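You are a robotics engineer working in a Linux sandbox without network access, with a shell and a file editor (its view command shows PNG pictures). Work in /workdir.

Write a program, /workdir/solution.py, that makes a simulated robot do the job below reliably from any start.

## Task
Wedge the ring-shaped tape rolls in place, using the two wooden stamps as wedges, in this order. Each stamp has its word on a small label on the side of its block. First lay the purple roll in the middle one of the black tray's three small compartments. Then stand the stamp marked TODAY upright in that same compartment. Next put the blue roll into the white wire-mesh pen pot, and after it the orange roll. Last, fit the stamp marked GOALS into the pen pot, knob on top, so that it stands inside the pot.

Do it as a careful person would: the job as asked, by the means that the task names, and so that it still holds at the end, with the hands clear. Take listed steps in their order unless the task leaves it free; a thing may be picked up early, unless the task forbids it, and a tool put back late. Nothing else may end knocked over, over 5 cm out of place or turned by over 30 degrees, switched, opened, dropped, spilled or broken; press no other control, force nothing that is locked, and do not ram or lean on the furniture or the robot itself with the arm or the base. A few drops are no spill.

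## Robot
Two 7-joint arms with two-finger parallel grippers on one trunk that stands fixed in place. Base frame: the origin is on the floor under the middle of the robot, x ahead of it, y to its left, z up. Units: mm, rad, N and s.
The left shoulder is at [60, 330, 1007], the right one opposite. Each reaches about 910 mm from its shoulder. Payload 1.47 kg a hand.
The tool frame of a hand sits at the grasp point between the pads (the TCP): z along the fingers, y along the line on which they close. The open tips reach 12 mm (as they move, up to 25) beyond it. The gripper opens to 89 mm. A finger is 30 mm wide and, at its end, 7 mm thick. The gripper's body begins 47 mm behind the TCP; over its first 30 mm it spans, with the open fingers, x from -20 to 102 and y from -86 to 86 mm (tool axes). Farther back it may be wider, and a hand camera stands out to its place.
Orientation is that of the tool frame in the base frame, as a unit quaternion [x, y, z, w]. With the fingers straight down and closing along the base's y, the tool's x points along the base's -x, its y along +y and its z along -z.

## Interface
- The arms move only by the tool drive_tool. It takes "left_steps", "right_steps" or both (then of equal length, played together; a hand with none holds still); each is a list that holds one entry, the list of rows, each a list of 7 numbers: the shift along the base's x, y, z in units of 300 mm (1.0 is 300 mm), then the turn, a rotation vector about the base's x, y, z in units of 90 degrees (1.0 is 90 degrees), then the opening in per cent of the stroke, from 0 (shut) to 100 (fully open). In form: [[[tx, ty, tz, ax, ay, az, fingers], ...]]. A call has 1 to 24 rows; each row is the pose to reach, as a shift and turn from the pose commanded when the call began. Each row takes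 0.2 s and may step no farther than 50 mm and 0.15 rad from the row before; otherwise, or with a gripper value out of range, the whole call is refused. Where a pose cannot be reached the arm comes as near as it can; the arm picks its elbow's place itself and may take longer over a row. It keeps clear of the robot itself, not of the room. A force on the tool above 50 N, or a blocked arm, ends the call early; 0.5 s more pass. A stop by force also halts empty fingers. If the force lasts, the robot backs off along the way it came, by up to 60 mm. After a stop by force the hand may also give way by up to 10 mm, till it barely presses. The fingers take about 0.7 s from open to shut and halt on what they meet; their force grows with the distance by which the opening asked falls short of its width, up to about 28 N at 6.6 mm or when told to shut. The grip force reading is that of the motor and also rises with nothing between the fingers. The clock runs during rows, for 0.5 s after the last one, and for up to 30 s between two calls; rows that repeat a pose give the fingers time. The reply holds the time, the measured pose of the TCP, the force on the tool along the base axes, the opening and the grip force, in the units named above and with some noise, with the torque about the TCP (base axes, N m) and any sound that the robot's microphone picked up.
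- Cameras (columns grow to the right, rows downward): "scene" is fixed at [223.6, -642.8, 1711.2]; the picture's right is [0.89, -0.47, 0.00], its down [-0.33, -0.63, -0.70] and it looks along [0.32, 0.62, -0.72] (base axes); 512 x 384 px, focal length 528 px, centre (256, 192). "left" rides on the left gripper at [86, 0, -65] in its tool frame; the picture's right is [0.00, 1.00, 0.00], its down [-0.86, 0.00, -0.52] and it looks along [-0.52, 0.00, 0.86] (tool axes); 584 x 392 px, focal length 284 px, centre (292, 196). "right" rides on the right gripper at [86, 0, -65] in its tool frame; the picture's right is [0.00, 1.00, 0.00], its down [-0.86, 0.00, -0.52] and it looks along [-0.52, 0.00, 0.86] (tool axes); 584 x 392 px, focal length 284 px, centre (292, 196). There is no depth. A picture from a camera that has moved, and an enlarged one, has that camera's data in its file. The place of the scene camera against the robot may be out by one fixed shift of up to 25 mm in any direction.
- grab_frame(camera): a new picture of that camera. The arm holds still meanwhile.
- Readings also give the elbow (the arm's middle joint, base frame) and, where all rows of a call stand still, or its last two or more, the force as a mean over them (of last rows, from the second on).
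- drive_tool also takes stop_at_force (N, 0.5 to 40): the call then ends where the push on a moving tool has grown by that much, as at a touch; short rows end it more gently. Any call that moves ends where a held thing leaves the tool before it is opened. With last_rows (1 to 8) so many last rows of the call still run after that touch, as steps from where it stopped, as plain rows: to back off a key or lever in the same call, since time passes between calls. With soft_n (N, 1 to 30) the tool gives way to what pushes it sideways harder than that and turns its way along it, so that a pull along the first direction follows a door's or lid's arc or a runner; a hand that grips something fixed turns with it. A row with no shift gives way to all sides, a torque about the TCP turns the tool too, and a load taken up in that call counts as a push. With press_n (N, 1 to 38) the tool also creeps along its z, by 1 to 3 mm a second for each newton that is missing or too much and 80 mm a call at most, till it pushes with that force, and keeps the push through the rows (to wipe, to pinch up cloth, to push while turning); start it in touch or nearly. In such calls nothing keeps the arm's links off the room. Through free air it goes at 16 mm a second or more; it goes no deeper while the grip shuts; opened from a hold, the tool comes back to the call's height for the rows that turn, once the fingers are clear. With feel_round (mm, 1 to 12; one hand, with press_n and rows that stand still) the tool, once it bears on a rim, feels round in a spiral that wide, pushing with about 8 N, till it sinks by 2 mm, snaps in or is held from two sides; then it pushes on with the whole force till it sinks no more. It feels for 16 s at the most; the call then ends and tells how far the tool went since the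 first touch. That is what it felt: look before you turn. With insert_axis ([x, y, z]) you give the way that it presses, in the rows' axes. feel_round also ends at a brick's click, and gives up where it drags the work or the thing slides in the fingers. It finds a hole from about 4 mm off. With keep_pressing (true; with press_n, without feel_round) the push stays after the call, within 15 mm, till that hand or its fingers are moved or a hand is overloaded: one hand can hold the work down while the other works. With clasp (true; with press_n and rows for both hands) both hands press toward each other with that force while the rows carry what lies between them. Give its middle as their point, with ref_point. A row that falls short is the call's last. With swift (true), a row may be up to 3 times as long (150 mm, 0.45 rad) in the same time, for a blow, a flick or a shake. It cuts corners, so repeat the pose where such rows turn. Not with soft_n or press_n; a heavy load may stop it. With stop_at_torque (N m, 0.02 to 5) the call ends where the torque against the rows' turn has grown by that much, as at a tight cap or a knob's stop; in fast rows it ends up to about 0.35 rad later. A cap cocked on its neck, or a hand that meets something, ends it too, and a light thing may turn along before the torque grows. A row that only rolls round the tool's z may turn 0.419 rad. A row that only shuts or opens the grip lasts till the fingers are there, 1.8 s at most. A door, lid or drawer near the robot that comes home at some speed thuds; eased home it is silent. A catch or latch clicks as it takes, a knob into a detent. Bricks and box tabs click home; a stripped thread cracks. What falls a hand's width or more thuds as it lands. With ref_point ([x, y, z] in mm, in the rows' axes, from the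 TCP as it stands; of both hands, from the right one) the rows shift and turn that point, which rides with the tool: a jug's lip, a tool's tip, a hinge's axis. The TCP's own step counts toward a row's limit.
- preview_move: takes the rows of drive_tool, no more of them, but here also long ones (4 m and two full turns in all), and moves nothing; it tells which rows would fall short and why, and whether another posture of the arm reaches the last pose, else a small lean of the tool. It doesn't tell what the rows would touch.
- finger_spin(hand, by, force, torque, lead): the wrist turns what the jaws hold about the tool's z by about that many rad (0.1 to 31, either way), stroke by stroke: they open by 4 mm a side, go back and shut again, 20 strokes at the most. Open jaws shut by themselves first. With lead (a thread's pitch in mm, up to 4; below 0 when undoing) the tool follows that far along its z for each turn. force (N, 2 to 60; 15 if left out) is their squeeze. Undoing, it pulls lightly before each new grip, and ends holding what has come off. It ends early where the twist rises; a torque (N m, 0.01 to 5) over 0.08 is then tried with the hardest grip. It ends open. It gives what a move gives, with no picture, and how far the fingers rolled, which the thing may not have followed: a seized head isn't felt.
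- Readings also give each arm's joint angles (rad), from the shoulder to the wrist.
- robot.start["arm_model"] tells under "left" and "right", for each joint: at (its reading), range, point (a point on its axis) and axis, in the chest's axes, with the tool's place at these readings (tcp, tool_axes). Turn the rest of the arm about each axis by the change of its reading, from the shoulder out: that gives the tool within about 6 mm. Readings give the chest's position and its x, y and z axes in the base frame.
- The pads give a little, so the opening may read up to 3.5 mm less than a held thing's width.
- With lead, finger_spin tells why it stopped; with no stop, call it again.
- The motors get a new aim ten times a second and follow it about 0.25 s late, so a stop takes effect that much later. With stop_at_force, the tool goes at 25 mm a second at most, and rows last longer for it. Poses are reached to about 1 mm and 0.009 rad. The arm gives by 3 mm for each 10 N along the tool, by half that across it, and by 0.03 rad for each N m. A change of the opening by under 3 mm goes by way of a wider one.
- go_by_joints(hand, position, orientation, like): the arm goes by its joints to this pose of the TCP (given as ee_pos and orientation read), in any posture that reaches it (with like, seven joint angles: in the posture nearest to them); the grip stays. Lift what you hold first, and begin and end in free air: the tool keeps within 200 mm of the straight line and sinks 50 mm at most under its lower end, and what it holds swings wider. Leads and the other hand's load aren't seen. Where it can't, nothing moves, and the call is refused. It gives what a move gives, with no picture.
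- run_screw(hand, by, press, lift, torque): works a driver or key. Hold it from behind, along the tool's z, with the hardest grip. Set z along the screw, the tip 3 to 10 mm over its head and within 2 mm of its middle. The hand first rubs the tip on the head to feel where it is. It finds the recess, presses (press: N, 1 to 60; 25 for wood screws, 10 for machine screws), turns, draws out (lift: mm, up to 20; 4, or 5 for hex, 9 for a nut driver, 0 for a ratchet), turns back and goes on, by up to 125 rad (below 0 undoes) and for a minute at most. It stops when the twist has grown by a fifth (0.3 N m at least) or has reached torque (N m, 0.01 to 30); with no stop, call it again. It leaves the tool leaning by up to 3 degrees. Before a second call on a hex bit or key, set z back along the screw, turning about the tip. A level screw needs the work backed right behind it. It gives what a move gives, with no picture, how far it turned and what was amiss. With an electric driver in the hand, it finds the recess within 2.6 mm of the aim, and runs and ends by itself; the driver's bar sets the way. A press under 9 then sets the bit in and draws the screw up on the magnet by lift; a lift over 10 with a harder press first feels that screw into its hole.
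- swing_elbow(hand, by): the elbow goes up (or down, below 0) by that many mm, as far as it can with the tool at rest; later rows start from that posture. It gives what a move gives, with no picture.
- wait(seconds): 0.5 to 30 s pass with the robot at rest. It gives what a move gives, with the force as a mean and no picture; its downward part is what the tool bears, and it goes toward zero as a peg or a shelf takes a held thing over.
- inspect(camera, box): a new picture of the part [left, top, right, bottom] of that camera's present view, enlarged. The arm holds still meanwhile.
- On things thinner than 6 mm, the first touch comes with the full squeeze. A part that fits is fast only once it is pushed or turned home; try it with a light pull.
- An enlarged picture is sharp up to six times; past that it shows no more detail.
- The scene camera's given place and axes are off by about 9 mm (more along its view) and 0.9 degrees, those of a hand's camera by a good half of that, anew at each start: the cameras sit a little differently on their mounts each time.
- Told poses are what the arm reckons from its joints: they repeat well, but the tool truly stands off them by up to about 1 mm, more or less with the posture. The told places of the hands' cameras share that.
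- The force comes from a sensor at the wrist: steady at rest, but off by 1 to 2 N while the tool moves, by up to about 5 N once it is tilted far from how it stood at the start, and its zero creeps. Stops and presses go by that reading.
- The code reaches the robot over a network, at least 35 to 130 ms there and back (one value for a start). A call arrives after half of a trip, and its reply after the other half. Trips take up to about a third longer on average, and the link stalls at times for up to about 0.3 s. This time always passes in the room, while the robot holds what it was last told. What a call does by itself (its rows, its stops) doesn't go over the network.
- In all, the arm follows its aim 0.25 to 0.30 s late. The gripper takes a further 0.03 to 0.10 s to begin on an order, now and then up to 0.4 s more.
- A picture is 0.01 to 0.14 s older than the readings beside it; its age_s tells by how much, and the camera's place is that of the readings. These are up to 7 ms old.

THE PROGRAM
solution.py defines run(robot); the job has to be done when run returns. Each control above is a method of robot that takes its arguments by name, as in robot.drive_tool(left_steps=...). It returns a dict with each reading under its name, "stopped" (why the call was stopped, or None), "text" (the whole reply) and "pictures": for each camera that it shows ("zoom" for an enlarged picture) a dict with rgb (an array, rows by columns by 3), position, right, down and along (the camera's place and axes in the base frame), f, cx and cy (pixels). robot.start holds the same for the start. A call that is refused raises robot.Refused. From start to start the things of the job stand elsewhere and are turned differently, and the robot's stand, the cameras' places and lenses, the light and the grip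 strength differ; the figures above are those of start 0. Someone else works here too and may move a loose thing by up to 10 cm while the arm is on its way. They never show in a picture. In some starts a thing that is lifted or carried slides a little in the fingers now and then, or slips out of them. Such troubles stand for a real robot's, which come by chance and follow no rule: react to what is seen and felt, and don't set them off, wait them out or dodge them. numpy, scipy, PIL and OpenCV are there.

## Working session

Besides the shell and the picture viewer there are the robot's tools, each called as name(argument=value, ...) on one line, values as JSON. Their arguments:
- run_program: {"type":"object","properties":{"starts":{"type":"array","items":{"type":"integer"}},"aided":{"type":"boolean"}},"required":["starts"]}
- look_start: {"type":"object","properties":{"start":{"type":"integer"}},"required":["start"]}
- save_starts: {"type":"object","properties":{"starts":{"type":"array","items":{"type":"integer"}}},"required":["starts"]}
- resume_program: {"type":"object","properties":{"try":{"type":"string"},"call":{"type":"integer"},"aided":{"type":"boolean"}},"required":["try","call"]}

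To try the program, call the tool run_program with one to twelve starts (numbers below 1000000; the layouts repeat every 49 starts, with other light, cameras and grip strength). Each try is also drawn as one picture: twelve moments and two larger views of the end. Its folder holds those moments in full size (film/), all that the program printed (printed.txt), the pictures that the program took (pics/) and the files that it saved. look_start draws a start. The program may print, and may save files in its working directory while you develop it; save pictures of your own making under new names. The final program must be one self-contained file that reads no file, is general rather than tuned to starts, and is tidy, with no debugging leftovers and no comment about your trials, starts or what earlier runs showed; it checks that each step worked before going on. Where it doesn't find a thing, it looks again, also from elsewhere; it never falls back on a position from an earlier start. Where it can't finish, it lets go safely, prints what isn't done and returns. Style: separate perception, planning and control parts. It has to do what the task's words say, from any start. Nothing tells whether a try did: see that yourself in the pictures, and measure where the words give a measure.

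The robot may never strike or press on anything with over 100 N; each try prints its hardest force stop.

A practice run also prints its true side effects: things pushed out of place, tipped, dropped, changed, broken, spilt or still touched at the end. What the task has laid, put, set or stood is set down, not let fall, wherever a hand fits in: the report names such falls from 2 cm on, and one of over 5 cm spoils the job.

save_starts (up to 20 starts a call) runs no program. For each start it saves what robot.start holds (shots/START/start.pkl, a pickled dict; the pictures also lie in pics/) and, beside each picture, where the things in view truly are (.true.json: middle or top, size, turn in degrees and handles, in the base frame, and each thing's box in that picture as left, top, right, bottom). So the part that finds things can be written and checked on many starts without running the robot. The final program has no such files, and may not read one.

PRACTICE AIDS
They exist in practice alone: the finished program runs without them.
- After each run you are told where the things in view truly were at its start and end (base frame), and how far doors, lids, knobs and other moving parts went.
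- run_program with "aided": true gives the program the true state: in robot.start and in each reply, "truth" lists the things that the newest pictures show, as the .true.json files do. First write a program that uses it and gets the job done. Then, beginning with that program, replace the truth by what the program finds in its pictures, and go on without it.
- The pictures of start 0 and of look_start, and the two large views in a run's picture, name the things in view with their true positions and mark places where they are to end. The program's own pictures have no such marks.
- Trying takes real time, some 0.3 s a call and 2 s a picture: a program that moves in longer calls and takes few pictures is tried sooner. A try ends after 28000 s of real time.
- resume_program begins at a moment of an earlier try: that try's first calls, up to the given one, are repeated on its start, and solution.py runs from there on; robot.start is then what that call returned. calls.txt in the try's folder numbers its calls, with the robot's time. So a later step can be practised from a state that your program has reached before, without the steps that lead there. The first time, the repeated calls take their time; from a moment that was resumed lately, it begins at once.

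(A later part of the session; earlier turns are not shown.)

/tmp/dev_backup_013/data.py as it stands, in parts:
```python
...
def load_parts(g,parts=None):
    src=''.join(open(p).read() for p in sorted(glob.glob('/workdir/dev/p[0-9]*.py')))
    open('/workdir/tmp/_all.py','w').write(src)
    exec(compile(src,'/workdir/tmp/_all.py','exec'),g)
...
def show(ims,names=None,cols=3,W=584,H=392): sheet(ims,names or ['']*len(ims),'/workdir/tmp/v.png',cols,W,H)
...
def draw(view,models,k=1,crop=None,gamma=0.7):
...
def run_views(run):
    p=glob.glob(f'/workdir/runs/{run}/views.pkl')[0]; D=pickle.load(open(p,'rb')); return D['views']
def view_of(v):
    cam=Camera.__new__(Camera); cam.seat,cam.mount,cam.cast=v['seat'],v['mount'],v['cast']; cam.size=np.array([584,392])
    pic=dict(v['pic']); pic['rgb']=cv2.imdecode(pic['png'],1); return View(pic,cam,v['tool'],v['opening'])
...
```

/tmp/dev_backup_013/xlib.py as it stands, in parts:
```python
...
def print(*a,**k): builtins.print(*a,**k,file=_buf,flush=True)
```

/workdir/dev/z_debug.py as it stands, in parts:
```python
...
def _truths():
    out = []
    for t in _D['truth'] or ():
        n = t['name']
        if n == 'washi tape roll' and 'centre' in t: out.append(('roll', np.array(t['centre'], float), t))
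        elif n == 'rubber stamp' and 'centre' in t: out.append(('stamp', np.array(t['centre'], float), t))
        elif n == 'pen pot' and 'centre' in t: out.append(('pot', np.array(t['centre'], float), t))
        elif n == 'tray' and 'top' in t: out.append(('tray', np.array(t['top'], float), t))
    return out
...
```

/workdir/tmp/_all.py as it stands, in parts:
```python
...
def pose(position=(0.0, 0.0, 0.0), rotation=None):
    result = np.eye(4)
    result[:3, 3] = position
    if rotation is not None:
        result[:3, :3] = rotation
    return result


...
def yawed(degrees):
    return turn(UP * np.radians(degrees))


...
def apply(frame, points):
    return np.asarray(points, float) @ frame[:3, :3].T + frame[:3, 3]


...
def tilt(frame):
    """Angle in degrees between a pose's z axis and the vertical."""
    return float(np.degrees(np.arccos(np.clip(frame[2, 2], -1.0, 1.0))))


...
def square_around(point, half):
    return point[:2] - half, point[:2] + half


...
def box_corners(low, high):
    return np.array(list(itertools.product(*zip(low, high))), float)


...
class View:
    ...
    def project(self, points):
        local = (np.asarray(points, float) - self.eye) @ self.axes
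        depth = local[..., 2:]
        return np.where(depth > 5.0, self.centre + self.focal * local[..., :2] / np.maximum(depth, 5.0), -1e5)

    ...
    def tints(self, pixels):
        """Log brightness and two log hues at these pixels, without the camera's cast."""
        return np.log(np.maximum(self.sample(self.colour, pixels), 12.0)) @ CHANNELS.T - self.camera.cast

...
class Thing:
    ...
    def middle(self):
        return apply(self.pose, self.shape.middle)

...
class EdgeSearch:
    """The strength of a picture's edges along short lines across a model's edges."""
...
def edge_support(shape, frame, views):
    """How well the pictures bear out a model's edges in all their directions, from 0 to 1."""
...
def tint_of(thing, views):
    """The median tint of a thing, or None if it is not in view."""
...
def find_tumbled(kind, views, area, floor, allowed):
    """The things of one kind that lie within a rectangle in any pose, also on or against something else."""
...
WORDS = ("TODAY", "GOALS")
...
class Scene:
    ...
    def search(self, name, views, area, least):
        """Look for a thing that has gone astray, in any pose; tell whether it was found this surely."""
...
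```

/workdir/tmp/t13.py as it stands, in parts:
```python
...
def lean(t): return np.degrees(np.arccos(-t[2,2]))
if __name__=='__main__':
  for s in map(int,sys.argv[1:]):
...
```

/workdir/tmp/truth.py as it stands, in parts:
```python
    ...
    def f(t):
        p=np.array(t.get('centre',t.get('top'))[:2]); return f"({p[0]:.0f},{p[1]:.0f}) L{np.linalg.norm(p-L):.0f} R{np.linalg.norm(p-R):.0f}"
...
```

```bash
cd /workdir && cat tmp/w6.out; grep -h "DROP\|search\|!!\|plan_transfer\|REFUSED\|^ *[0-9.]* c[0-9]* END\|Error" runs/018*/log.txt | sed 's/  */ /g; s/(V[^)]*) ([^)]*)//; s/S (left,right)//' | cut -c1-170
```

```text
3 [515. 131.] H19 | FAIL 7s
3 [ 559. -393.] H55 | r 18>72 t0 c13.5 bad0/27 | l 0>0 t0 c2.2 bad0/8 9s
3 [692. -59.] H-120 tray | FAIL 7s
4 [ 608. -292.] H-148 | r 38>52 t0 c14.4 bad0/39 | l 0>0 t0 c2.3 bad0/7 9s
4 [452. 156.] H156 | r 45>45 t0 c12.4 bad0/22 | l 0>0 t0 c2.4 bad0/24 9s
4 [614. -39.] H-61 tray | FAIL 7s
6 [699. 189.] H-134 | l 45>45 t0 c12.0 bad0/18 | l 0>0 t0 c2.1 bad0/11 9s
6 [ 565. -281.] H-87 | r 0>0 t90 c12.9 bad0/18 | r 18>72 t0 c12.8 bad0/18 | l 0>0 t0 c2.1 bad0/12 17s
6 [699. -43.] H169 tray | FAIL 10s
13 [624. 144.] H-103 | r 45>45 t0 c12.3 bad0/18 | l 0>0 t0 c2.4 bad0/28 12s
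13 [ 453. -114.] H-128 | l 45>45 t0 c12.6 bad0/32 | l 0>0 t0 c2.3 bad0/17 15s
13 [863. -11.] H-81 tray | FAIL 22s
28 [636. 235.] H-152 | FAIL 26s
28 [710.  28.] H-2 | l 20>20 t90 c15.2 bad0/9 | l 18>72 t0 c13.0 bad0/18 | l 0>0 t0 c2.4 bad0/24 16s
28 [375. 145.] H106 tray | FAIL 8s
31 [469. 297.] H-2 | l 38>52 t0 c12.6 bad0/27 | l 10>10 t0 c2.8 bad0/24 8s
31 [ 490. -441.] H3 | r 18>72 t0 c12.8 bad0/36 | l 10>10 t0 c2.5 bad0/14 8s
31 [647.  13.] H161 tray | FAIL 10s
 44.2 c28 = plan_transfer  purple RollInCell -> T(6.2 right [655.7 -284.7 789.4 y-45 l20 r0] RollInCell) cpu 2.2
 99.4 c48 = plan_transfer  TODAY StampInCell -> T(1.5 left [415.4 -140.8 815.6 y-18 l20 r-0] StampInCell) cpu 1.5
 136.7 c61 DROP TODAY [714.8 10.7 825.3 y69.1 t11.3]
 140.9 c64 !! Trouble test drop
 167.2 c74 = search TODAY  0.55 -> True [673.5 59.9 819.4 y-118 l6 r33] s0.55 ERR [-7.2 3.4 7. ] yaw -1.1 cpu 2.2
 167.2 c74 = plan_transfer  TODAY StampInCell -> T(inf None None StampInCell) cpu 7.3
 167.2 c74 !! Hopeless the TODAY thing or its place is out of reach
 42.9 c28 = plan_transfer  purple RollInCell -> T(5.9 right [659.6 -294.9 789.7 y-30 l20 r-0] RollInCell) cpu 2.1
 77.6 c35 DROP purple [726.3 -165.7 823.3 y-10.3 t22.1]
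 81.7 c38 !! Trouble test drop
 88.4 c44 = search purple  0.55 -> True [716.3 -120.2 753.7 y116.3 t0.0] s0.85 ERR [-0.7 -0.2 -0.3] cpu 1.5
 88.4 c44 = plan_transfer  purple RollInCell -> T(8.8 right [714.4 -119.0 793.7 y-34 l20 r0] RollInCell) 
 129.4 c70 = plan_transfer  TODAY StampInCell -> T(1.4 right [724.9 -369.6 815.6 y34 l28 r-0] StampInCell) 
 142.2 c77 DROP TODAY [744.8 -257.5 840.2 y140.2 t38.5]
 146.2 c80 !! Trouble test drop
 153.8 c86 = search TODAY  0.55 -> False [764.2 -224.7 749.7 y0.0 t0.0] s0.00 ERR [ 96.2 -25.7 16.7] yaw 27.0 cpu 3.2
 163.3 c92 = search TODAY  0.55 -> True [702.1 -219.0 787.0 y152 l72 r0] s0.72 ERR [ 1.5 -2.5 2.6] yaw -0.4 cpu 3.2
 163.3 c92 = plan_transfer  TODAY StampInCell -> T(inf None None StampInCell) cpu 10.4
 163.3 c92 !! Hopeless the TODAY thing or its place is out of reach
 40.6 c28 = plan_transfer  purple RollInCell -> T(4.6 right [680.4 -227.0 779.2 y60 l-0 r-0] RollInCell) cpu 3.4
 77.8 c36 DROP purple [648.5 -131.9 836.0 y66.6 t38.0]
 81.8 c39 !! Trouble test drop
 89.1 c45 = search purple  0.55 -> True [640.2 -109.5 753.4 y124.8 t0.0] s0.84 ERR [ 0.2 -0.5 -0.6] cpu 1.6
 89.1 c45 = plan_transfer  purple RollInCell -> T(4.4 right [640.2 -109.5 786.7 y5 l0 r0] RollInCell) cpu 4.2
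 134.6 c71 = plan_transfer  TODAY StampInCell -> T(0.6 right [562.7 -490.0 815.9 y-21 l0 r0] StampInCell) cpu 1.0
 149.7 c78 !! Trouble the TODAY thing slipped out
 157.3 c84 = search TODAY  0.55 -> True [614.7 -276.5 749.4 y-3.4 t0.0] s0.71 ERR [-0.3 -0.5 -0.6] yaw -0.4 cpu 4.3
 172.1 c91 = plan_transfer  TODAY StampInCell -> T(0.5 right [615.5 -274.6 815.9 y-18 l-0 r0] StampInCell) cpu 1.1
 203.8 c114 = plan_transfer  blue RollInPot -> T(5.0 left [569.5 200.5 781.9 y45 l28 r-0] RollInPot) cpu 1.7
 238.0 c132 = plan_transfer  orange RollInPot -> T(6.2 left [487.0 436.2 779.9 y-45 l28 r0] RollInPot) 
 251.3 c139 DROP orange [643.1 311.3 828.1 y-36.7 t41.8]
 255.2 c142 !! Trouble test drop
 262.1 c148 = search orange  0.55 -> True [640.8 310.4 749.4 y154.6 t0.0] s0.83 ERR [-0.2 0.4 -0.6] cpu 3.5
 262.1 c148 = plan_transfer  orange RollInPot -> T(5.4 left [638.5 307.7 780.0 y50 l28 r0] RollInPot) 
 285.9 c163 = plan_transfer  GOALS StampInPot -> T(8.2 right [439.8 -570.1 815.9 y-35 l-0 r0] OnDesk) cpu 8.9
 331.4 c185 = plan_transfer  GOALS StampInPot -> T(4.7 left [457.9 -151.0 815.3 y-15 l28 r0] StampInPot) cpu 1.4
 403.0 c214 END [] 
 45.1 c28 = plan_transfer  purple RollInCell -> T(6.0 right [665.1 -263.8 789.3 y-30 l20 r-0] RollInCell) cpu 2.4
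 80.2 c35 DROP purple [701.9 -98.9 832.0 y-3.8 t24.6]
 84.2 c38 !! Trouble test drop
 90.7 c44 = search purple  0.55 -> True [689.1 -138.0 768.7 y-6.6 t47.5] s0.84 ERR [ 0.3 0. -0.6] cpu 1.6
 90.7 c44 = plan_transfer  purple RollInCell -> T(6.9 right [695.8 -113.5 796.6 y63 l-19 r11] RollInCell) cpu 1.5
 107.2 c51 !! Trouble the purple thing slipped out
 113.7 c57 = search purple  0.55 -> True [709.5 -36.7 753.3 y-6.1 t0.0] s0.85 ERR [-0.5 0.3 -0.7] cpu 1.8
 113.7 c57 = plan_transfer  purple RollInCell -> T(5.8 right [708.7 -38.9 793.3 y69 l20 r0] RollInCell) cpu 2.5
 157.4 c83 = plan_transfer  TODAY StampInCell -> T(2.5 left [488.2 -338.7 815.1 y-41 l28 r0] StampInCell) cpu 1.0
 185.1 c93 DROP TODAY [652.6 -253.0 856.7 y82.7 t52.9]
 189.2 c96 !! Trouble test drop
 214.0 c105 = search TODAY  0.55 -> False [606.3 -225.2 749.3 y0.0 t0.0] s0.00 ERR [-56.7 109.8 16.3] yaw 70.0 cpu 2.7
 223.8 c111 = search TODAY  0.55 -> True [602.8 -422.0 749.3 y10.9 t0.0] s0.60 ERR [44.8 27. -0.7] yaw 89.9 cpu 1.7
 248.9 c122 = search TODAY  0.55 -> True [740.9 -485.8 749.3 y42.9 t0.0] s0.82 ERR [ 77.9 -150.8 16.3] yaw -67.1 cpu 4.5
 248.9 c122 !! Trouble a stamp was not in its place
 267.7 c130 = search TODAY  0.55 -> False [740.9 -485.8 749.3 y42.9 t0.0] s0.00 ERR [ 77.9 -150.8 16.3] yaw -67.1 cpu 2.4
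 311.2 c157 = search TODAY ,(1080.00,760.00)) 0.55 -> True [648.3 -300.4 785.5 y-68 l70 r0] s0.58 ERR [-1.1 0.6 0.1] yaw 2.0 cpu 11.7
 311.2 c157 !! Trouble a stamp was not in its place
 311.2 c157 = plan_transfer  TODAY StampInCell -> T(15.4 right [671.5 -358.3 781.1 y-68 l-38 r0] StampInCell) cpu 1.6
 337.1 c164 !! Trouble the TODAY thing slipped out
 347.0 c170 = search TODAY  0.55 -> False [650.2 -319.1 749.3 y0.0 t0.0] s0.00 ERR [-74.8 28.9 23.3] yaw -10.0 cpu 4.1
 357.3 c176 = search TODAY  0.55 -> True [719.3 -317.6 794.8 y9 l1 r61] s0.56 ERR [ 0.6 -3.1 10.8] yaw 0.3 cpu 3.0
 357.3 c176 = plan_transfer  TODAY StampInCell -> T(15.0 right [730.1 -376.0 779.0 y-80 l-9 r-1] OnDesk) cpu 4.2
 409.9 c203 = plan_transfer  TODAY StampInCell -> T(7.3 right [499.4 -46.1 781.5 y90 l-36 r-2] StampInCell) 
 450.6 c225 = plan_transfer  blue RollInPot -> T(3.6 left [538.8 262.0 777.6 y60 l-0 r0] RollInPot) cpu 2.5
 485.9 c242 = plan_transfer  orange RollInPot -> T(4.1 left [588.4 471.2 775.6 y15 l0 r0] RollInPot) 
 498.8 c249 DROP orange [569.3 425.9 893.2 y14.7 t20.6]
 502.9 c252 !! Trouble test drop
 510.3 c258 = search orange  0.55 -> True [568.2 426.0 749.3 y141.6 t0.0] s0.82 ERR [-0.8 -0. -0.7] cpu 4.3
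 510.3 c258 = plan_transfer  orange RollInPot -> T(4.0 left [568.2 426.0 775.6 y7 l0 r0] RollInPot) cpu 1.0
 517.7 c260 !! Trouble the orange thing was moved
 517.7 c260 = plan_transfer  orange RollInPot -> T(3.9 left [570.6 393.6 775.6 y-0 l0 r-0] RollInPot) 
 520.8 c262 !! Trouble the orange thing was moved
 520.8 c262 = plan_transfer  orange RollInPot -> T(3.9 left [573.6 362.3 775.6 y15 l0 r-0] RollInPot) 
 543.3 c277 = plan_transfer  GOALS StampInPot -> T(8.0 right [556.5 -443.0 824.4 y-64 l36 r0] StampInPot) 
 585.7 c300 = plan_transfer  GOALS StampInPot -> T(2.2 left [540.3 70.6 816.4 y30 l-0 r0] StampInPot) cpu 1.5
 641.1 c324 END [] 
```

```bash
cd /workdir && cat > tmp/w7.py <<'E'
import sys,re; sys.path.insert(0,'/workdir/dev')
from data import *
# show the views before each search of a name, with the pose that resulted
def searches(run):
    out=[]; last=-1
    for l in open(f'/workdir/runs/{run}/log.txt'):
        m=re.search(r'VIEW (\d+)',l)
        if m: last=int(m.group(1))
        m=re.search(r'= search (\w+) .*?\(\[(.*?)\],\[(.*?)\]\).*-> (\w+)',l)
        if m: out.append((m.group(1),last,np.array(m.group(2).split(),float),np.array(m.group(3).split(),float),m.group(4)))
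    return out
if __name__=='__main__':
  ims=[];names=[]
  for run in sys.argv[1:]:
    V=run_views(run)
    for name,k,lo,hi,ok in searches(run):
        if name not in WORDS: continue
        W=[view_of(v) for v in V[k-2:k+1]]
        T=[t for v in V[k-2:k+1] for t in v['truth'] if t['name']=='rubber stamp']
        c=np.array(min(T,key=lambda t:np.linalg.norm(np.array(t['centre'][:2])-(lo+hi)/2))['centre'])
        F=find_tumbled('stamp',W,(lo,hi),749.5,lambda t:True)
        print(run,k,ok,c,[(f.middle.round(),round(tilt(f.pose)),round(edge_support(f.shape,f.pose,W),2)) for f in F])
        ims+=[draw(w,[(f.shape,f.pose) for f in F],2,(c,300,260)) for w in W]; names+=[f'{run[4:]} {k}']*3
  show(ims,names,6,300,260)
E
python3 tmp/w7.py 018_start12 018_start16 018_start6
```

```text
018_start12 23 True [660.  63. 780.] [(array([641.,  70., 769.]), 146, 0.55)]
018_start16 31 False [ 668. -199.  772.] [(array([ 651., -190.,  767.]), 128, 0.48), (array([ 888., -274.,  788.]), 156, 0.28)]
018_start16 34 True [ 668. -199.  772.] [(array([ 651., -192.,  768.]), 108, 0.72)]
018_start6 36 False [ 663. -335.  772.] []
018_start6 39 True [ 558. -449.  789.] [(array([ 668., -353.,  767.]), 116, 0.28)]
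018_start6 43 True [ 558. -449.  789.] [(array([ 558., -449.,  810.]), 0, 0.77), (array([ 670., -354.,  764.]), 108, 0.73)]
018_start6 47 False [ 663. -335.  772.] [(array([ 921., -559.,  835.]), 100, 0.36)]
018_start6 64 False [ 725. -348.  765.] [(array([ 558., -449.,  811.]), 0, 0.8), (array([ 729., -370.,  764.]), 133, 0.47)]
018_start6 67 True [ 725. -348.  765.] [(array([ 558., -449.,  811.]), 0, 0.79), (array([ 729., -370.,  763.]), 119, 0.57)]
```

View /workdir/tmp/v.png

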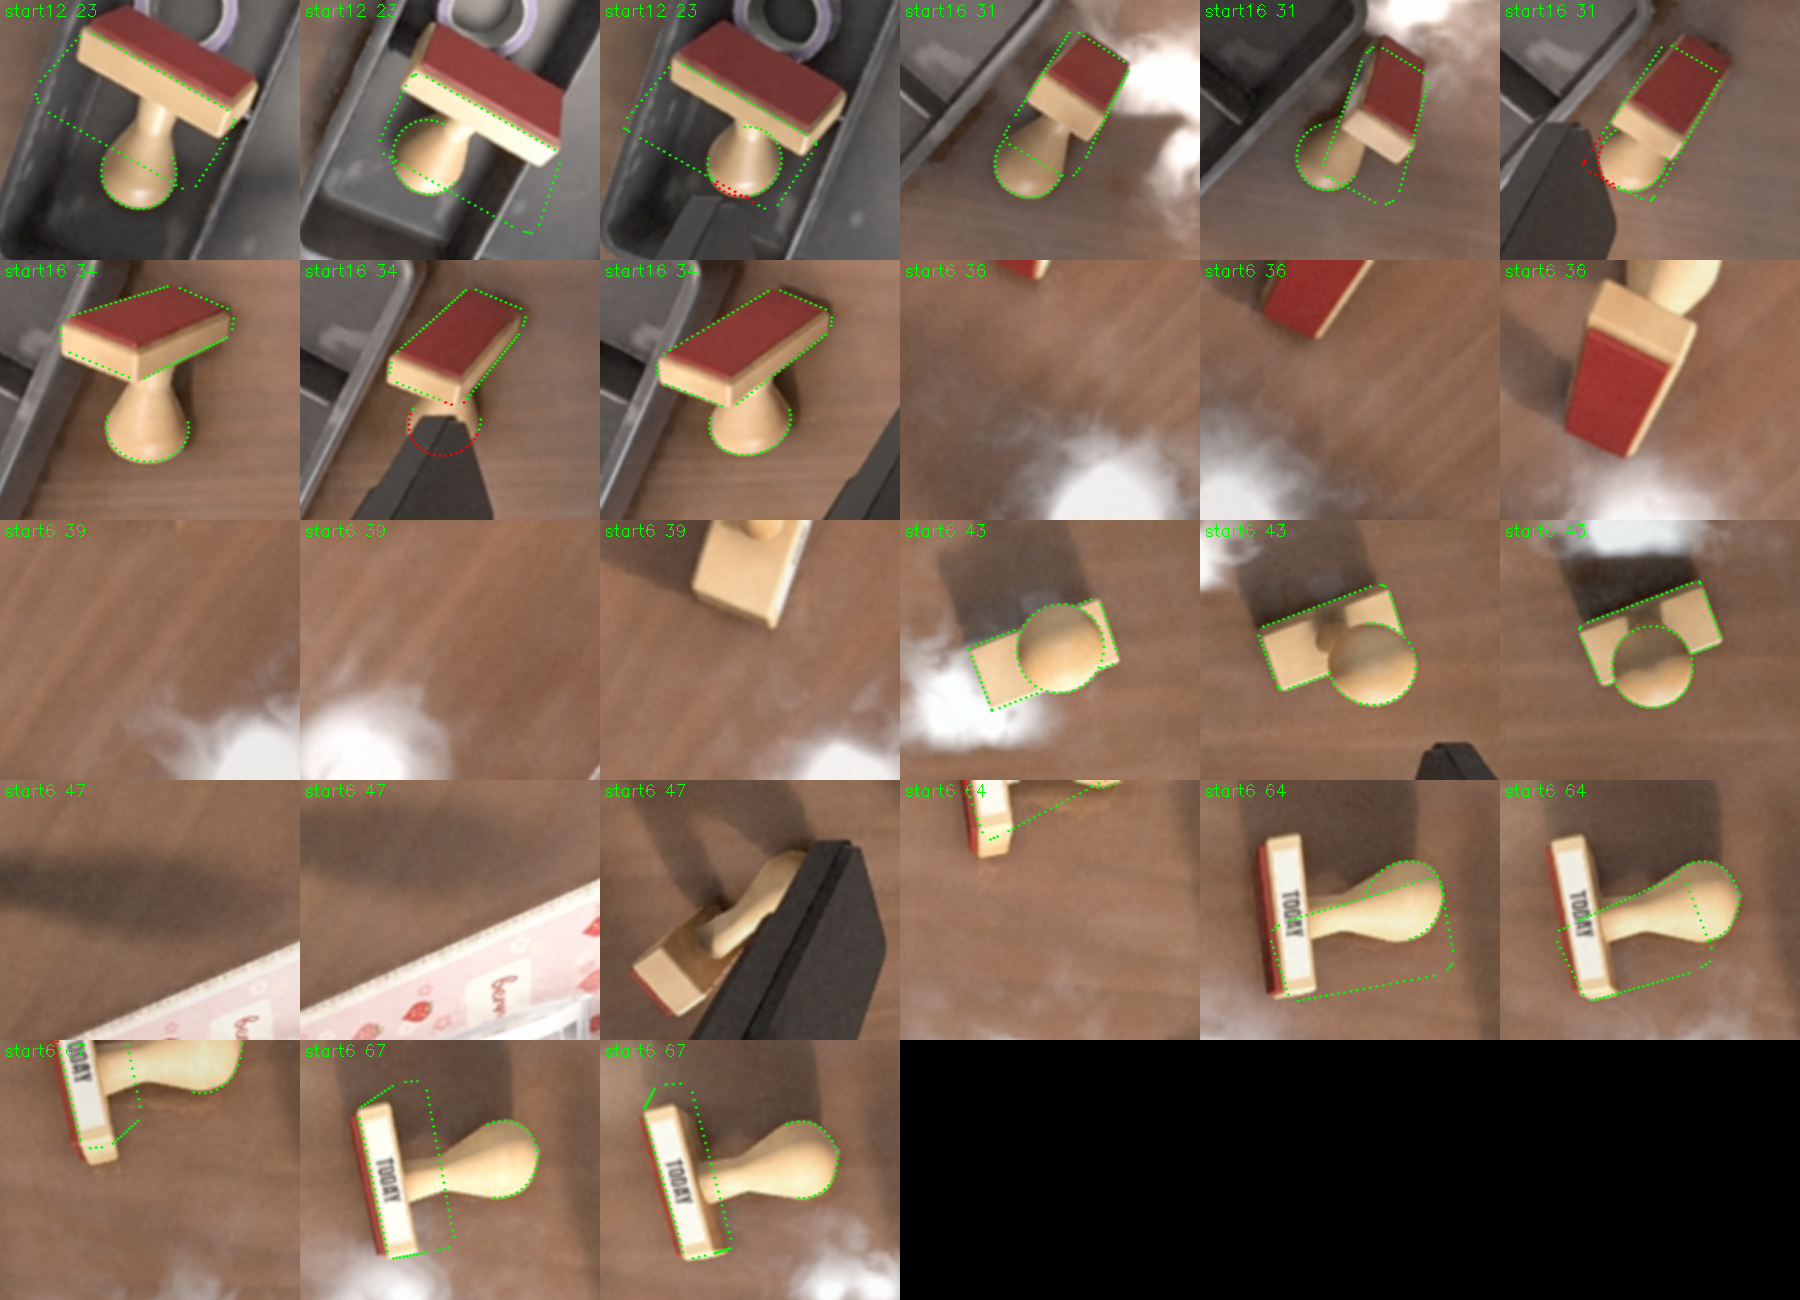

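```bash
cd /workdir && python3 -c "import mujoco" 2>&1 | tail -1; cat > tmp/w8.py <<'E'
import sys,re; sys.path.insert(0,'/workdir/dev'); sys.path.insert(0,'/workdir/tmp')
from data import *
V=run_views('018_start6'); 
for k,p,y in ((39,(602.8,-422,749.3),10.9),(43,(740.9,-485.8,749.3),42.9)):
    th=Thing('stamp',pose(p,yawed(y)))
    for v in V[k-2:k+1]:
        w=view_of(v); print(k,w.eye.round(),len(EdgeSearch(w,th.shape,th.pose,1.5).points),edge_support(th.shape,th.pose,[w]),tint_of(th,[w]))
V=run_views('018_start16'); th=Thing('stamp',V[-1]['things']['TODAY'])
th.pose=find_tumbled('stamp',[view_of(v) for v in V[32:35]],square_around(np.array([668,-199]),100.),749.5,lambda t:True)[0].pose
for v in V[29:35]:
    w=view_of(v); t=np.median(w.tints(w.project(apply(th.pose,box_corners((-15,-6,0),(15,6,0))))),0); print(w.eye.round(),t[0],np.degrees(np.arctan2(t[2],t[1])),np.hypot(*t[1:]))
E
python3 tmp/w8.py
```

```text
39 [ 444. -339. 1023.] 0 0.0 None
39 [ 518. -297. 1022.] 0 0.0 None
39 [ 485. -381.  983.] 33 0.5919147906120826 None
43 [ 552. -416. 1026.] 0 0.0 None
43 [ 625. -374. 1025.] 16 0.0 None
43 [ 626. -458. 1024.] 30 0.8301924426653428 None
[ 712. -226. 1029.] 4.015929 9.781736 0.70156306
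[ 786. -183. 1029.] 4.0740223 5.93436 0.6803845
[ 784. -268. 1029.] 4.15835 9.152974 0.6988044
[ 676. -370. 1029.] 4.067053 13.03524 0.80168664
[ 750. -325. 1028.] 4.524742 18.401962 0.7407356
[ 749. -412. 1030.] 4.046873 15.353316 0.8301939
```

```bash
cd /workdir && wc -l dev/*.py && cat mk.sh && cat tmp/ed.py && cat dev/p0_head.py dev/p1_view.py dev/p2_shapes.py
```

```text
    41 dev/data.py
   126 dev/p0_head.py
   101 dev/p1_view.py
   228 dev/p2_shapes.py
   144 dev/p3_fit.py
   406 dev/p4_find.py
   476 dev/p5_plan.py
   465 dev/p6_control.py
    38 dev/x1.py
    47 dev/x2.py
    32 dev/x3.py
    29 dev/x4.py
    11 dev/x5.py
    17 dev/x6.py
   142 dev/xlib.py
   122 dev/z_debug.py
  2425 total
#!/bin/bash
cd /workdir; cat dev/p[0-9]*.py > solution.py; [ "$1" = d ] && sed "s/^DROPS = 0.0/DROPS = ${2:-0.0}/" dev/z_debug.py >> solution.py; python3 -m py_compile solution.py && wc -l solution.py
import re,sys
def rep(f,a,b):
    import glob
    p=glob.glob(f'/workdir/dev/{f}*.py')[0]; s=open(p).read()
    assert s.count(a)==1,(f,s.count(a),a[:80]); open(p,'w').write(s.replace(a,b))
def repdef(f,name,new):
    """replace a def/class (by its first line's start) up to the next line of the same or lower indent"""
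    import glob
    p=glob.glob(f'/workdir/dev/{f}*.py')[0]; L=open(p).read().split('\n')
    I=[i for i,l in enumerate(L) if l.strip().startswith(name)]; assert len(I)==1,(f,name,len(I))
    i=I[0]; ind=len(L[i])-len(L[i].lstrip()); j=i+1
    while j<len(L) and (not L[j].strip() or len(L[j])-len(L[j].lstrip())>ind): j+=1
    while not L[j-1].strip(): j-=1
    new=new.strip('\n')
    if not new:
        while j<len(L)-1 and not L[j].strip(): j+=1
    L[i:j]=new.split('\n') if new else []; open(p,'w').write('\n'.join(L))
"""Wedge three tape rolls in place with two stamps.

The program has three parts: perception (cameras, models of the things and their
fitting), planning (reach, clearance, grasps, viewpoints) and control (motions,
skills and the job).  Lengths are in mm; a pose is a 4 x 4 matrix in the base frame.
"""
import itertools
from dataclasses import dataclass

import cv2
import numpy as np
from scipy import ndimage
from scipy.spatial.transform import Rotation

# ======================================================================================
# Shapes and poses
# ======================================================================================

HANDS = ("left", "right")
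UP = np.array([0.0, 0.0, 1.0])
DESK_HEIGHT = 750.0                                  # usual height; it is measured anyway
DESK_AREA = ((180.0, -820.0), (1080.0, 760.0))       # the part of the room that is searched
FULL_OPENING = 88.9


def pose(position=(0.0, 0.0, 0.0), rotation=None):
    result = np.eye(4)
    result[:3, 3] = position
    if rotation is not None:
        result[:3, :3] = rotation
    return result


def turn(rotation_vector):
    """Rotation matrix of a rotation vector (rad)."""
    return cv2.Rodrigues(np.asarray(rotation_vector, float))[0]


def turn_between(first, second):
    """Rotation vector that takes the first pose's axes to the second's."""
    return Rotation.from_matrix(second[:3, :3] @ first[:3, :3].T).as_rotvec()


def yawed(degrees):
    return turn(UP * np.radians(degrees))


def hand_axes(yaw, lean):
    """Tool axes with the camera's side toward yaw and the fingers leaning that way (degrees)."""
    return yawed(yaw) @ turn([0.0, -np.radians(lean), 0.0]) @ np.diag([1.0, -1.0, -1.0])


def inverse(frame):
    return pose(-frame[:3, :3].T @ frame[:3, 3], frame[:3, :3].T)


def apply(frame, points):
    return np.asarray(points, float) @ frame[:3, :3].T + frame[:3, 3]


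def shifted(frames, shift):
    result = np.array(frames, float)
    result[..., :3, 3] += shift
    return result


def unit(vectors):
    return vectors / np.maximum(np.linalg.norm(vectors, axis=-1, keepdims=True), 1e-9)


def heading(vector):
    return float(np.degrees(np.arctan2(vector[1], vector[0])))


def wrapped(degrees, period=360.0):
    return (degrees + period / 2) % period - period / 2


def tilt(frame):
    """Angle in degrees between a pose's z axis and the vertical."""
    return float(np.degrees(np.arccos(np.clip(frame[2, 2], -1.0, 1.0))))


def distance(first, second):
    """Level distance between two poses."""
    return float(np.linalg.norm(first[:2, 3] - second[:2, 3]))


def spun(frame, step=15.0):
    """A pose in all its turns about its own z axis."""
    return np.array([frame @ pose(rotation=yawed(yaw)) for yaw in np.arange(0.0, 360.0, step)])


def square_around(point, half):
    return point[:2] - half, point[:2] + half


def circle(radius, height, count):
    angles = np.linspace(0.0, 2 * np.pi, count, endpoint=False)
    return np.stack([radius * np.cos(angles), radius * np.sin(angles), np.full(count, height)], 1)


def box_corners(low, high):
    return np.array(list(itertools.product(*zip(low, high))), float)


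def box_wires(low, high, spacing):
    """Points along the twelve edges of a box."""
    ticks = [np.linspace(a, b, int(np.ceil((b - a) / spacing)) + 1) for a, b in zip(low, high)]
    points = np.array(list(itertools.product(*ticks)))
    return points[((points == low) | (points == high)).sum(1) >= 2]


def fingertip(opening):
    """How far the tips reach beyond the TCP: the fingers swing forward as they close."""
    return np.sqrt(55.0 ** 2 - (opening / 2 - 9.0) ** 2) - 29.9


def finger_boxes(opening):
    """Plate, taper, backing, knuckle and links of both fingers as (low, high) in the tool frame."""
    tip, pad = fingertip(opening), opening / 2
    parts = ((15.0, 0.0, 7.5, 0.0, 46.0), (8.5, 7.5, 10.5, 6.0, 12.0), (8.5, 7.5, 13.5, 12.0, 40.0),
             (13.0, 2.0, 20.0, 38.0, 56.0), (13.0, 0.0, 33.0, 52.0, 70.0), (8.0, 20.0, 46.0, 66.0, 100.0))
    return [((-half, min(side * (pad + near), side * (pad + far)), tip - back),
             (half, max(side * (pad + near), side * (pad + far)), tip - front))
            for side in (-1, 1) for half, near, far, front, back in parts]


# ======================================================================================
# Perception: pictures and cameras
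# ======================================================================================

CHANNELS = np.array([[0.33, 0.34, 0.33], [1.3, -1.3, 0.0], [0.0, 1.3, -1.3]], np.float32)   # brightness, two hues


class Camera:
    """A hand camera: its told seat on the tool, the measured error of that, and its colour cast."""

    def __init__(self, picture, tool):
        axes = np.stack([picture["right"], picture["down"], picture["along"]], 1)
        self.seat = inverse(tool) @ pose(picture["position"], Rotation.from_matrix(axes).as_matrix())
        self.size = np.array(np.shape(picture["rgb"])[1::-1])
        self.mount = np.eye(4)
        self.cast = np.zeros(3, np.float32)


class View:
    """One picture of a hand camera, with the pose and opening of that hand."""

    def __init__(self, picture, camera, tool, opening):
        self.camera, self.tool, self.opening, self.told = camera, tool, opening, tool @ camera.seat
        self.colour = cv2.GaussianBlur(np.asarray(picture["rgb"], np.float32) + 12.0, (0, 0), 0.7)
        self.focal = float(picture["f"])
        self.centre = np.array([picture["cx"], picture["cy"]], float) - 0.5
        self.size = np.array(self.colour.shape[1::-1])
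        self.align()

    def align(self):
        """Take over the camera's present mount, and mark the fingers as blocking the view."""
        frame = self.told @ self.camera.mount
        self.eye, self.axes = frame[:3, 3], frame[:3, :3]
        self.clear = np.ones(self.colour.shape[:2], np.uint8)
        for low, high in finger_boxes(self.opening):
            self.hide(apply(self.tool, box_corners(np.subtract(low, 1.0), np.add(high, 1.0))))

    def hide(self, points):
        """Mark the convex body spanned by these points as blocking the view."""
        self.clear[self.outline_mask(points) > 0] = 0

    def outline_mask(self, points):
        mask = np.zeros(self.clear.shape, np.uint8)
        pixels = self.project(points)
        pixels = pixels[np.abs(pixels).max(1) < 2e4]
        if len(pixels) > 2:
            cv2.fillConvexPoly(mask, cv2.convexHull(np.round(pixels).astype(np.int32)), 1)
        return mask

    def project(self, points):
        local = (np.asarray(points, float) - self.eye) @ self.axes
        depth = local[..., 2:]
        return np.where(depth > 5.0, self.centre + self.focal * local[..., :2] / np.maximum(depth, 5.0), -1e5)

    def sample(self, image, pixels, interpolation=cv2.INTER_LINEAR):
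        """Values of an image at any array of pixels; zero outside the picture."""
        flat = pixels.reshape(-1, 2).astype(np.float32)
        padded = np.zeros((-(-max(len(flat), 1) // 1024) * 1024, 2), np.float32)
        padded[:len(flat)] = flat
        values = cv2.remap(image, padded.reshape(-1, 1024, 2), None, interpolation)
        return values.reshape(len(padded), -1)[:len(flat)].reshape(pixels.shape[:-1] + image.shape[2:])

    def tints(self, pixels):
        """Log brightness and two log hues at these pixels, without the camera's cast."""
        return np.log(np.maximum(self.sample(self.colour, pixels), 12.0)) @ CHANNELS.T - self.camera.cast

    def all_tints(self):
        return self.tints(np.dstack(np.meshgrid(*map(np.arange, self.size))))

    def unblocked(self, pixels):
        inside = ((pixels >= 1) & (pixels <= self.size - 2)).all(-1)
        return inside & (self.sample(self.clear, pixels, cv2.INTER_NEAREST) > 0)

    def sees(self, points):
        return self.unblocked(self.project(points))

    def plan_view(self, grid, height):
        """Tints on a level plane as seen from straight above, and where they are known."""
        pixels = self.project(grid.points(height))
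        return self.tints(pixels), self.unblocked(pixels)


class Grid:
    """Square cells over a level rectangle; rows run along x and columns along y."""

    def __init__(self, low, high, cell):
        self.low, self.cell = np.array(low, float), cell
        self.shape = tuple(np.ceil((np.array(high) - self.low) / cell).astype(int) + 1)

    def place(self, index):
        return self.low + np.asarray(index) * self.cell

    def index(self, points):
        cells = np.round((np.asarray(points)[..., :2] - self.low) / self.cell).astype(int)
        return np.clip(cells[..., 0], 0, self.shape[0] - 1), np.clip(cells[..., 1], 0, self.shape[1] - 1)

    def points(self, height):
        places = self.place(np.moveaxis(np.indices(self.shape), 0, -1))
        return np.dstack([places, np.full(self.shape, height)])


# ======================================================================================
# Perception: models of the things
# ======================================================================================
# A model has its origin at the middle of its underside.  It offers
#   edges(eye)  rows of (point, tangent, cue); a signed cue is read along (line of sight x tangent)
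#   pattern     level edges by which it is searched for, at each of its yaws
#   swatch      points that show its colour
#   solids      convex bodies that hide what lies behind them
#   prisms      upright bodies to keep clear of: (x, y, half x, half y, corner radius, wall, top)
# Those that are carried, and so may fall, also offer
#   flesh       points spread through their coloured material
#   lying       their pose when they have toppled on a level floor

ANY_STEP, BRIGHT_LINE, DARK_INSIDE, GREY_INSIDE = range(4)
SOLID = np.inf                                       # the wall of a prism that is not hollow


def edge_rows(points, tangents, cue=ANY_STEP):
    return np.column_stack([points, np.broadcast_to(tangents, points.shape), np.full(len(points), cue)])


def line_edge(start, end, spacing, cue=ANY_STEP):
    start, end = np.array(start, float), np.array(end, float)
    count = max(2, int(np.linalg.norm(end - start) / spacing))
    return edge_rows(start + np.outer((np.arange(count) + 0.5) / count, end - start), unit(end - start), cue)


def circle_edge(radius, height, count):
    points = circle(radius, height, count)
    return edge_rows(points, unit(np.cross(UP, points)))


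def rectangle_edge(half, height, corner, spacing, cue=ANY_STEP):
    """The four sides of a level rectangle without its corners."""
    (x, y), (u, v) = half, np.subtract(half, corner)
    sides = (((-u, -y), (u, -y)), ((x, -v), (x, v)), ((u, y), (-u, y)), ((-x, v), (-x, -v)))
    return np.vstack([line_edge((*start, height), (*end, height), spacing, cue) for start, end in sides])


def facing(edges, eye):
    """Which points of an upright round wall are turned toward the eye."""
    return np.sum(edges[:, :2] * (eye[:2] - edges[:, :2]), 1) > 0


class Fingers:
    """The outline of both fingers, in the tool frame."""

    PLATE, BACKING, PAD, TIP = (14.6, 7.6), (7.5, 14.0), (15.2, 0.1, -0.4), -1.05

    def __init__(self, opening):
        tip, pad, rows = fingertip(opening) + self.TIP, opening / 2, []
        (plate_x, plate_y), (back_x, back_y), (pad_x, pad_y, pad_z) = self.PLATE, self.BACKING, self.PAD
        lines = (((back_x, back_y, -36), (back_x, back_y, -18)), ((plate_x, plate_y, -12), (plate_x, plate_y, -3)),
                 ((plate_x, plate_y - 1, 0), (plate_x, 3, 0)), ((10, pad_y, -pad_z), (-10, pad_y, -pad_z)),
                 ((-pad_x, pad_y, -7), (-pad_x, pad_y, -34)))
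        for side in (-1, 1):
            for ends in lines:
                start, end = (np.add(ends, [0, pad, tip]) * [1, side, 1])[::side]
                rows.append(line_edge(start, end, 1.0 if abs(start[1] - end[1]) > 0 else 2.0, DARK_INSIDE))
        self.rows = np.vstack(rows)

    def edges(self, eye):
        return self.rows


class Roll:
    """A tape roll on a white core."""

    RADIUS, CORE = 21.0, 15.3

    def __init__(self, height):
        self.height, self.width = height, 2 * self.RADIUS
        self.middle = UP * height / 2
        self.pattern = np.vstack([circle_edge(self.RADIUS, height, 64), circle_edge(self.CORE, height, 64)])
        self.yaws = (0.0,)
        self.lying = pose((0.0, height / 2, self.RADIUS), turn([np.pi / 2, 0.0, 0.0]))
        self.flesh = np.vstack([circle(19.3, z, 16) for z in (1.5, height - 1.5)])
        self.swatch = circle(18.9, height, 24)
        self.solids = [np.vstack([circle(self.RADIUS, z, 16) for z in (0.0, height)])]
        self.prisms = [(0.0, 0.0, 0.0, 0.0, self.RADIUS, SOLID, height)]

    def edges(self, eye):
        near, far = (self.height, 0.0) if eye[2] > self.height / 2 else (0.0, self.height)
        foot = circle_edge(self.RADIUS, far, 40)
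        return np.vstack([circle_edge(self.RADIUS, near, 40), circle_edge(self.CORE, near, 32), foot[facing(foot, eye)]])


class Pot:
    """The wire-mesh pen pot."""

    RADIUS, INNER, HEIGHT, FLOOR = 41.0, 35.5, 98.4, 4.0
    RIM, RIM_HEIGHT, RIM_WIRE, FOOT = 39.5, 96.9, 1.45, 40.4

    def __init__(self):
        self.middle = UP * self.HEIGHT / 2
        self.pattern, self.yaws = circle_edge(self.RIM, self.RIM_HEIGHT, 128), (0.0,)
        self.swatch = circle(self.RIM, self.RIM_HEIGHT, 24)
        self.solids = [np.vstack([circle(self.RADIUS, z, 24) for z in (0.0, self.HEIGHT)])]
        self.prisms = [(0.0, 0.0, 0.0, 0.0, self.RADIUS, self.RADIUS - self.INNER, self.HEIGHT)]

    def edges(self, eye):
        rim, foot = circle_edge(self.RIM, self.RIM_HEIGHT, 60), circle_edge(self.FOOT, 0.5, 48)
        across = self.RIM_WIRE * unit(np.cross(rim[:, :3] - eye, rim[:, 3:6]))
        return np.vstack([edge_rows(rim[:, :3] + side * across, rim[:, 3:6]) for side in (-1, 1)]
                         + [foot[facing(foot, eye)]])


class Tray:
    """The tray: two long compartments and, along its -y side, three small ones."""

    HALF, HEIGHT, FLOOR, LIP, OUTER_WALL = (150.0, 120.0), 35.0, 4.0, 33.0, 9.2
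    LONG_WALLS, CROSS_WALL, WALL_HEIGHT, HALF_WALL = (-35.1, 42.5), 47.0, 30.8, 1.25
    CELL = np.array([0.0, -73.6, FLOOR])             # middle of the middle small compartment
    CELL_END = CROSS_WALL - HALF_WALL                # from there to either of its ends

    def __init__(self):
        (x, y), z = self.HALF, self.WALL_HEIGHT
        self.middle = UP * self.HEIGHT / 2
        self.pattern = np.vstack(
            [rectangle_edge(self.HALF, self.LIP, 14.0, 8.0, GREY_INSIDE)]
            + [line_edge((14 - x, at, z), (x - 14, at, z), 6.0, BRIGHT_LINE) for at in self.LONG_WALLS]
            + [line_edge((at, self.LONG_WALLS[0] - 5, z), (at, 14 - y, z), 2.5, BRIGHT_LINE)
               for at in (-self.CROSS_WALL, self.CROSS_WALL)])
        self.yaws = np.arange(0.0, 360.0, 3.0)
        self.swatch = circle(90.0, 20.0, 24)
        self.solids = [box_corners((-x, -y, 0.0), (x, y, self.HEIGHT))]
        self.prisms = ([(0.0, 0.0, x, y, 0.0, self.OUTER_WALL, self.HEIGHT), (0.0, 0.0, x, y, 0.0, SOLID, self.FLOOR)]
                       + [(0.0, at, x, self.HALF_WALL, 0.0, SOLID, z) for at in self.LONG_WALLS]
                       + [(at, self.CELL[1], self.HALF_WALL, 38.0, 0.0, SOLID, z)
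                          for at in (-self.CROSS_WALL, self.CROSS_WALL)])

    def edges(self, eye):
        return self.pattern


class Stamp:
    """A wooden stamp: a block with a pear-shaped knob."""

    HALF = np.array([31.0, 15.2])
    FOOT, SHOULDER, HEIGHT = 3.0, 16.0, 78.0         # the block lies between foot and shoulder
    KNOB, KNOB_RADIUS = 60.8, 15.9
    NECK, NECK_RADIUS = 32.0, 8.0

    def __init__(self):
        self.height, self.width = self.HEIGHT, 31.0
        self.middle = UP * self.KNOB
        heights = np.linspace(self.SHOULDER, self.KNOB, 9)
        self.balls = np.column_stack([heights, np.interp(heights, (self.NECK, self.KNOB),
                                                         (self.NECK_RADIUS, self.KNOB_RADIUS))])
        self.pattern = rectangle_edge(self.HALF, self.SHOULDER, 1.5, 1.5)
        self.yaws = np.arange(0.0, 180.0, 7.5)
        self.lying = pose((0.0, 35.0, self.HALF[1]), turn([np.pi / 2, 0.0, 0.0]))
        self.flesh = np.vstack([box_wires((-28.5, -13.0, 5.0), (28.5, 13.0, 14.0), 30.0), circle(5.0, self.NECK, 3),
                                circle(13.5, self.KNOB, 8), circle(6.0, self.KNOB + 12.0, 4)])
        self.swatch = np.vstack([circle(7.0, self.KNOB, 12), circle(2.0, 40.0, 4),
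                                 box_corners((-26, -9, self.SHOULDER), (26, 9, self.SHOULDER))])
        head = [circle(self.KNOB_RADIUS * np.cos(a), self.KNOB + self.KNOB_RADIUS * np.sin(a), 12)
                for a in np.radians((-30, 0, 35, 70))]
        self.solids = [box_corners((*-self.HALF, 0.0), (*self.HALF, self.SHOULDER)),
                       np.vstack(head + [circle(self.NECK_RADIUS, self.NECK, 12)]),
                       np.vstack([circle(self.NECK_RADIUS, z, 12) for z in (self.SHOULDER, self.NECK)])]
        self.prisms = [(0.0, 0.0, *self.HALF, 0.0, SOLID, self.SHOULDER),
                       (0.0, 0.0, 0.0, 0.0, self.KNOB_RADIUS, SOLID, self.HEIGHT)]

    def edges(self, eye):
        block = self.block_edges(eye)
        sight = unit(eye - block[:, :3])
        to_ball = np.outer(self.balls[:, 0], UP) - block[:, None, :3]
        along = np.maximum(np.einsum("nbi,ni->nb", to_ball, sight), 0.0)
        gap = np.linalg.norm(to_ball - along[..., None] * sight[:, None], axis=2)
        return np.vstack([block[(gap > self.balls[:, 1] + 1.0).all(1)], self.knob_edge(eye)])

    def block_edges(self, eye):
        """The block's edges that part a face turned to the eye from one turned away."""
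        low, high = np.array([*-self.HALF, self.FOOT]), np.array([*self.HALF, self.SHOULDER])
        bounds, seen, rows = (low, high), (eye < low, eye > high), [np.zeros((0, 7))]
        for axis, first, second in itertools.product(range(3), (0, 1), (0, 1)):
            i, j = (axis + 1) % 3, (axis + 2) % 3
            if seen[first][i] != seen[second][j]:
                start, end = low + 2.5, high - 2.5
                start[i] = end[i] = bounds[first][i] + (0.3 - 0.6 * first)
                start[j] = end[j] = bounds[second][j] + (0.3 - 0.6 * second)
                rows.append(line_edge(start, end, 2.5))
        return np.vstack(rows)

    def knob_edge(self, eye):
        """The outline of the knob's round head."""
        to_eye = eye - self.middle
        ratio, sight = self.KNOB_RADIUS / np.linalg.norm(to_eye), unit(to_eye)
        first = unit(np.cross(sight, np.eye(3)[np.argmin(np.abs(sight))]))
        around = circle(1.0, 0.0, 40) @ np.array([first, np.cross(sight, first), sight])
        normals = around * np.sqrt(max(1 - ratio ** 2, 0.0)) + sight * ratio
        rows = edge_rows(self.middle + self.KNOB_RADIUS * normals, np.cross(sight, around))
        return rows[normals[:, 2] > -0.25]


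SHAPES = {"tray": Tray(), "pot": Pot(), "purple": Roll(20.0), "blue": Roll(15.0), "orange": Roll(10.0),
          "stamp": Stamp()}


@dataclass(eq=False)
class Thing:
    kind: str
    pose: np.ndarray

    @property
    def shape(self):
        return SHAPES[self.kind]

    @property
    def middle(self):
        return apply(self.pose, self.shape.middle)

    @property
    def lowest(self):
        return np.vstack(self.solids())[:, 2].min()

    def solids(self):
        return [apply(self.pose, solid) for solid in self.shape.solids]

    def guises(self):
        """The poses that the thing can equally be said to have."""
        if not isinstance(self.shape, Roll):
            return self.pose[None]
        flipped = self.pose @ pose(UP * self.shape.height, turn([np.pi, 0.0, 0.0]))
        return np.concatenate([spun(frame) for frame in (self.pose, flipped) if tilt(frame) < 120.0])
```

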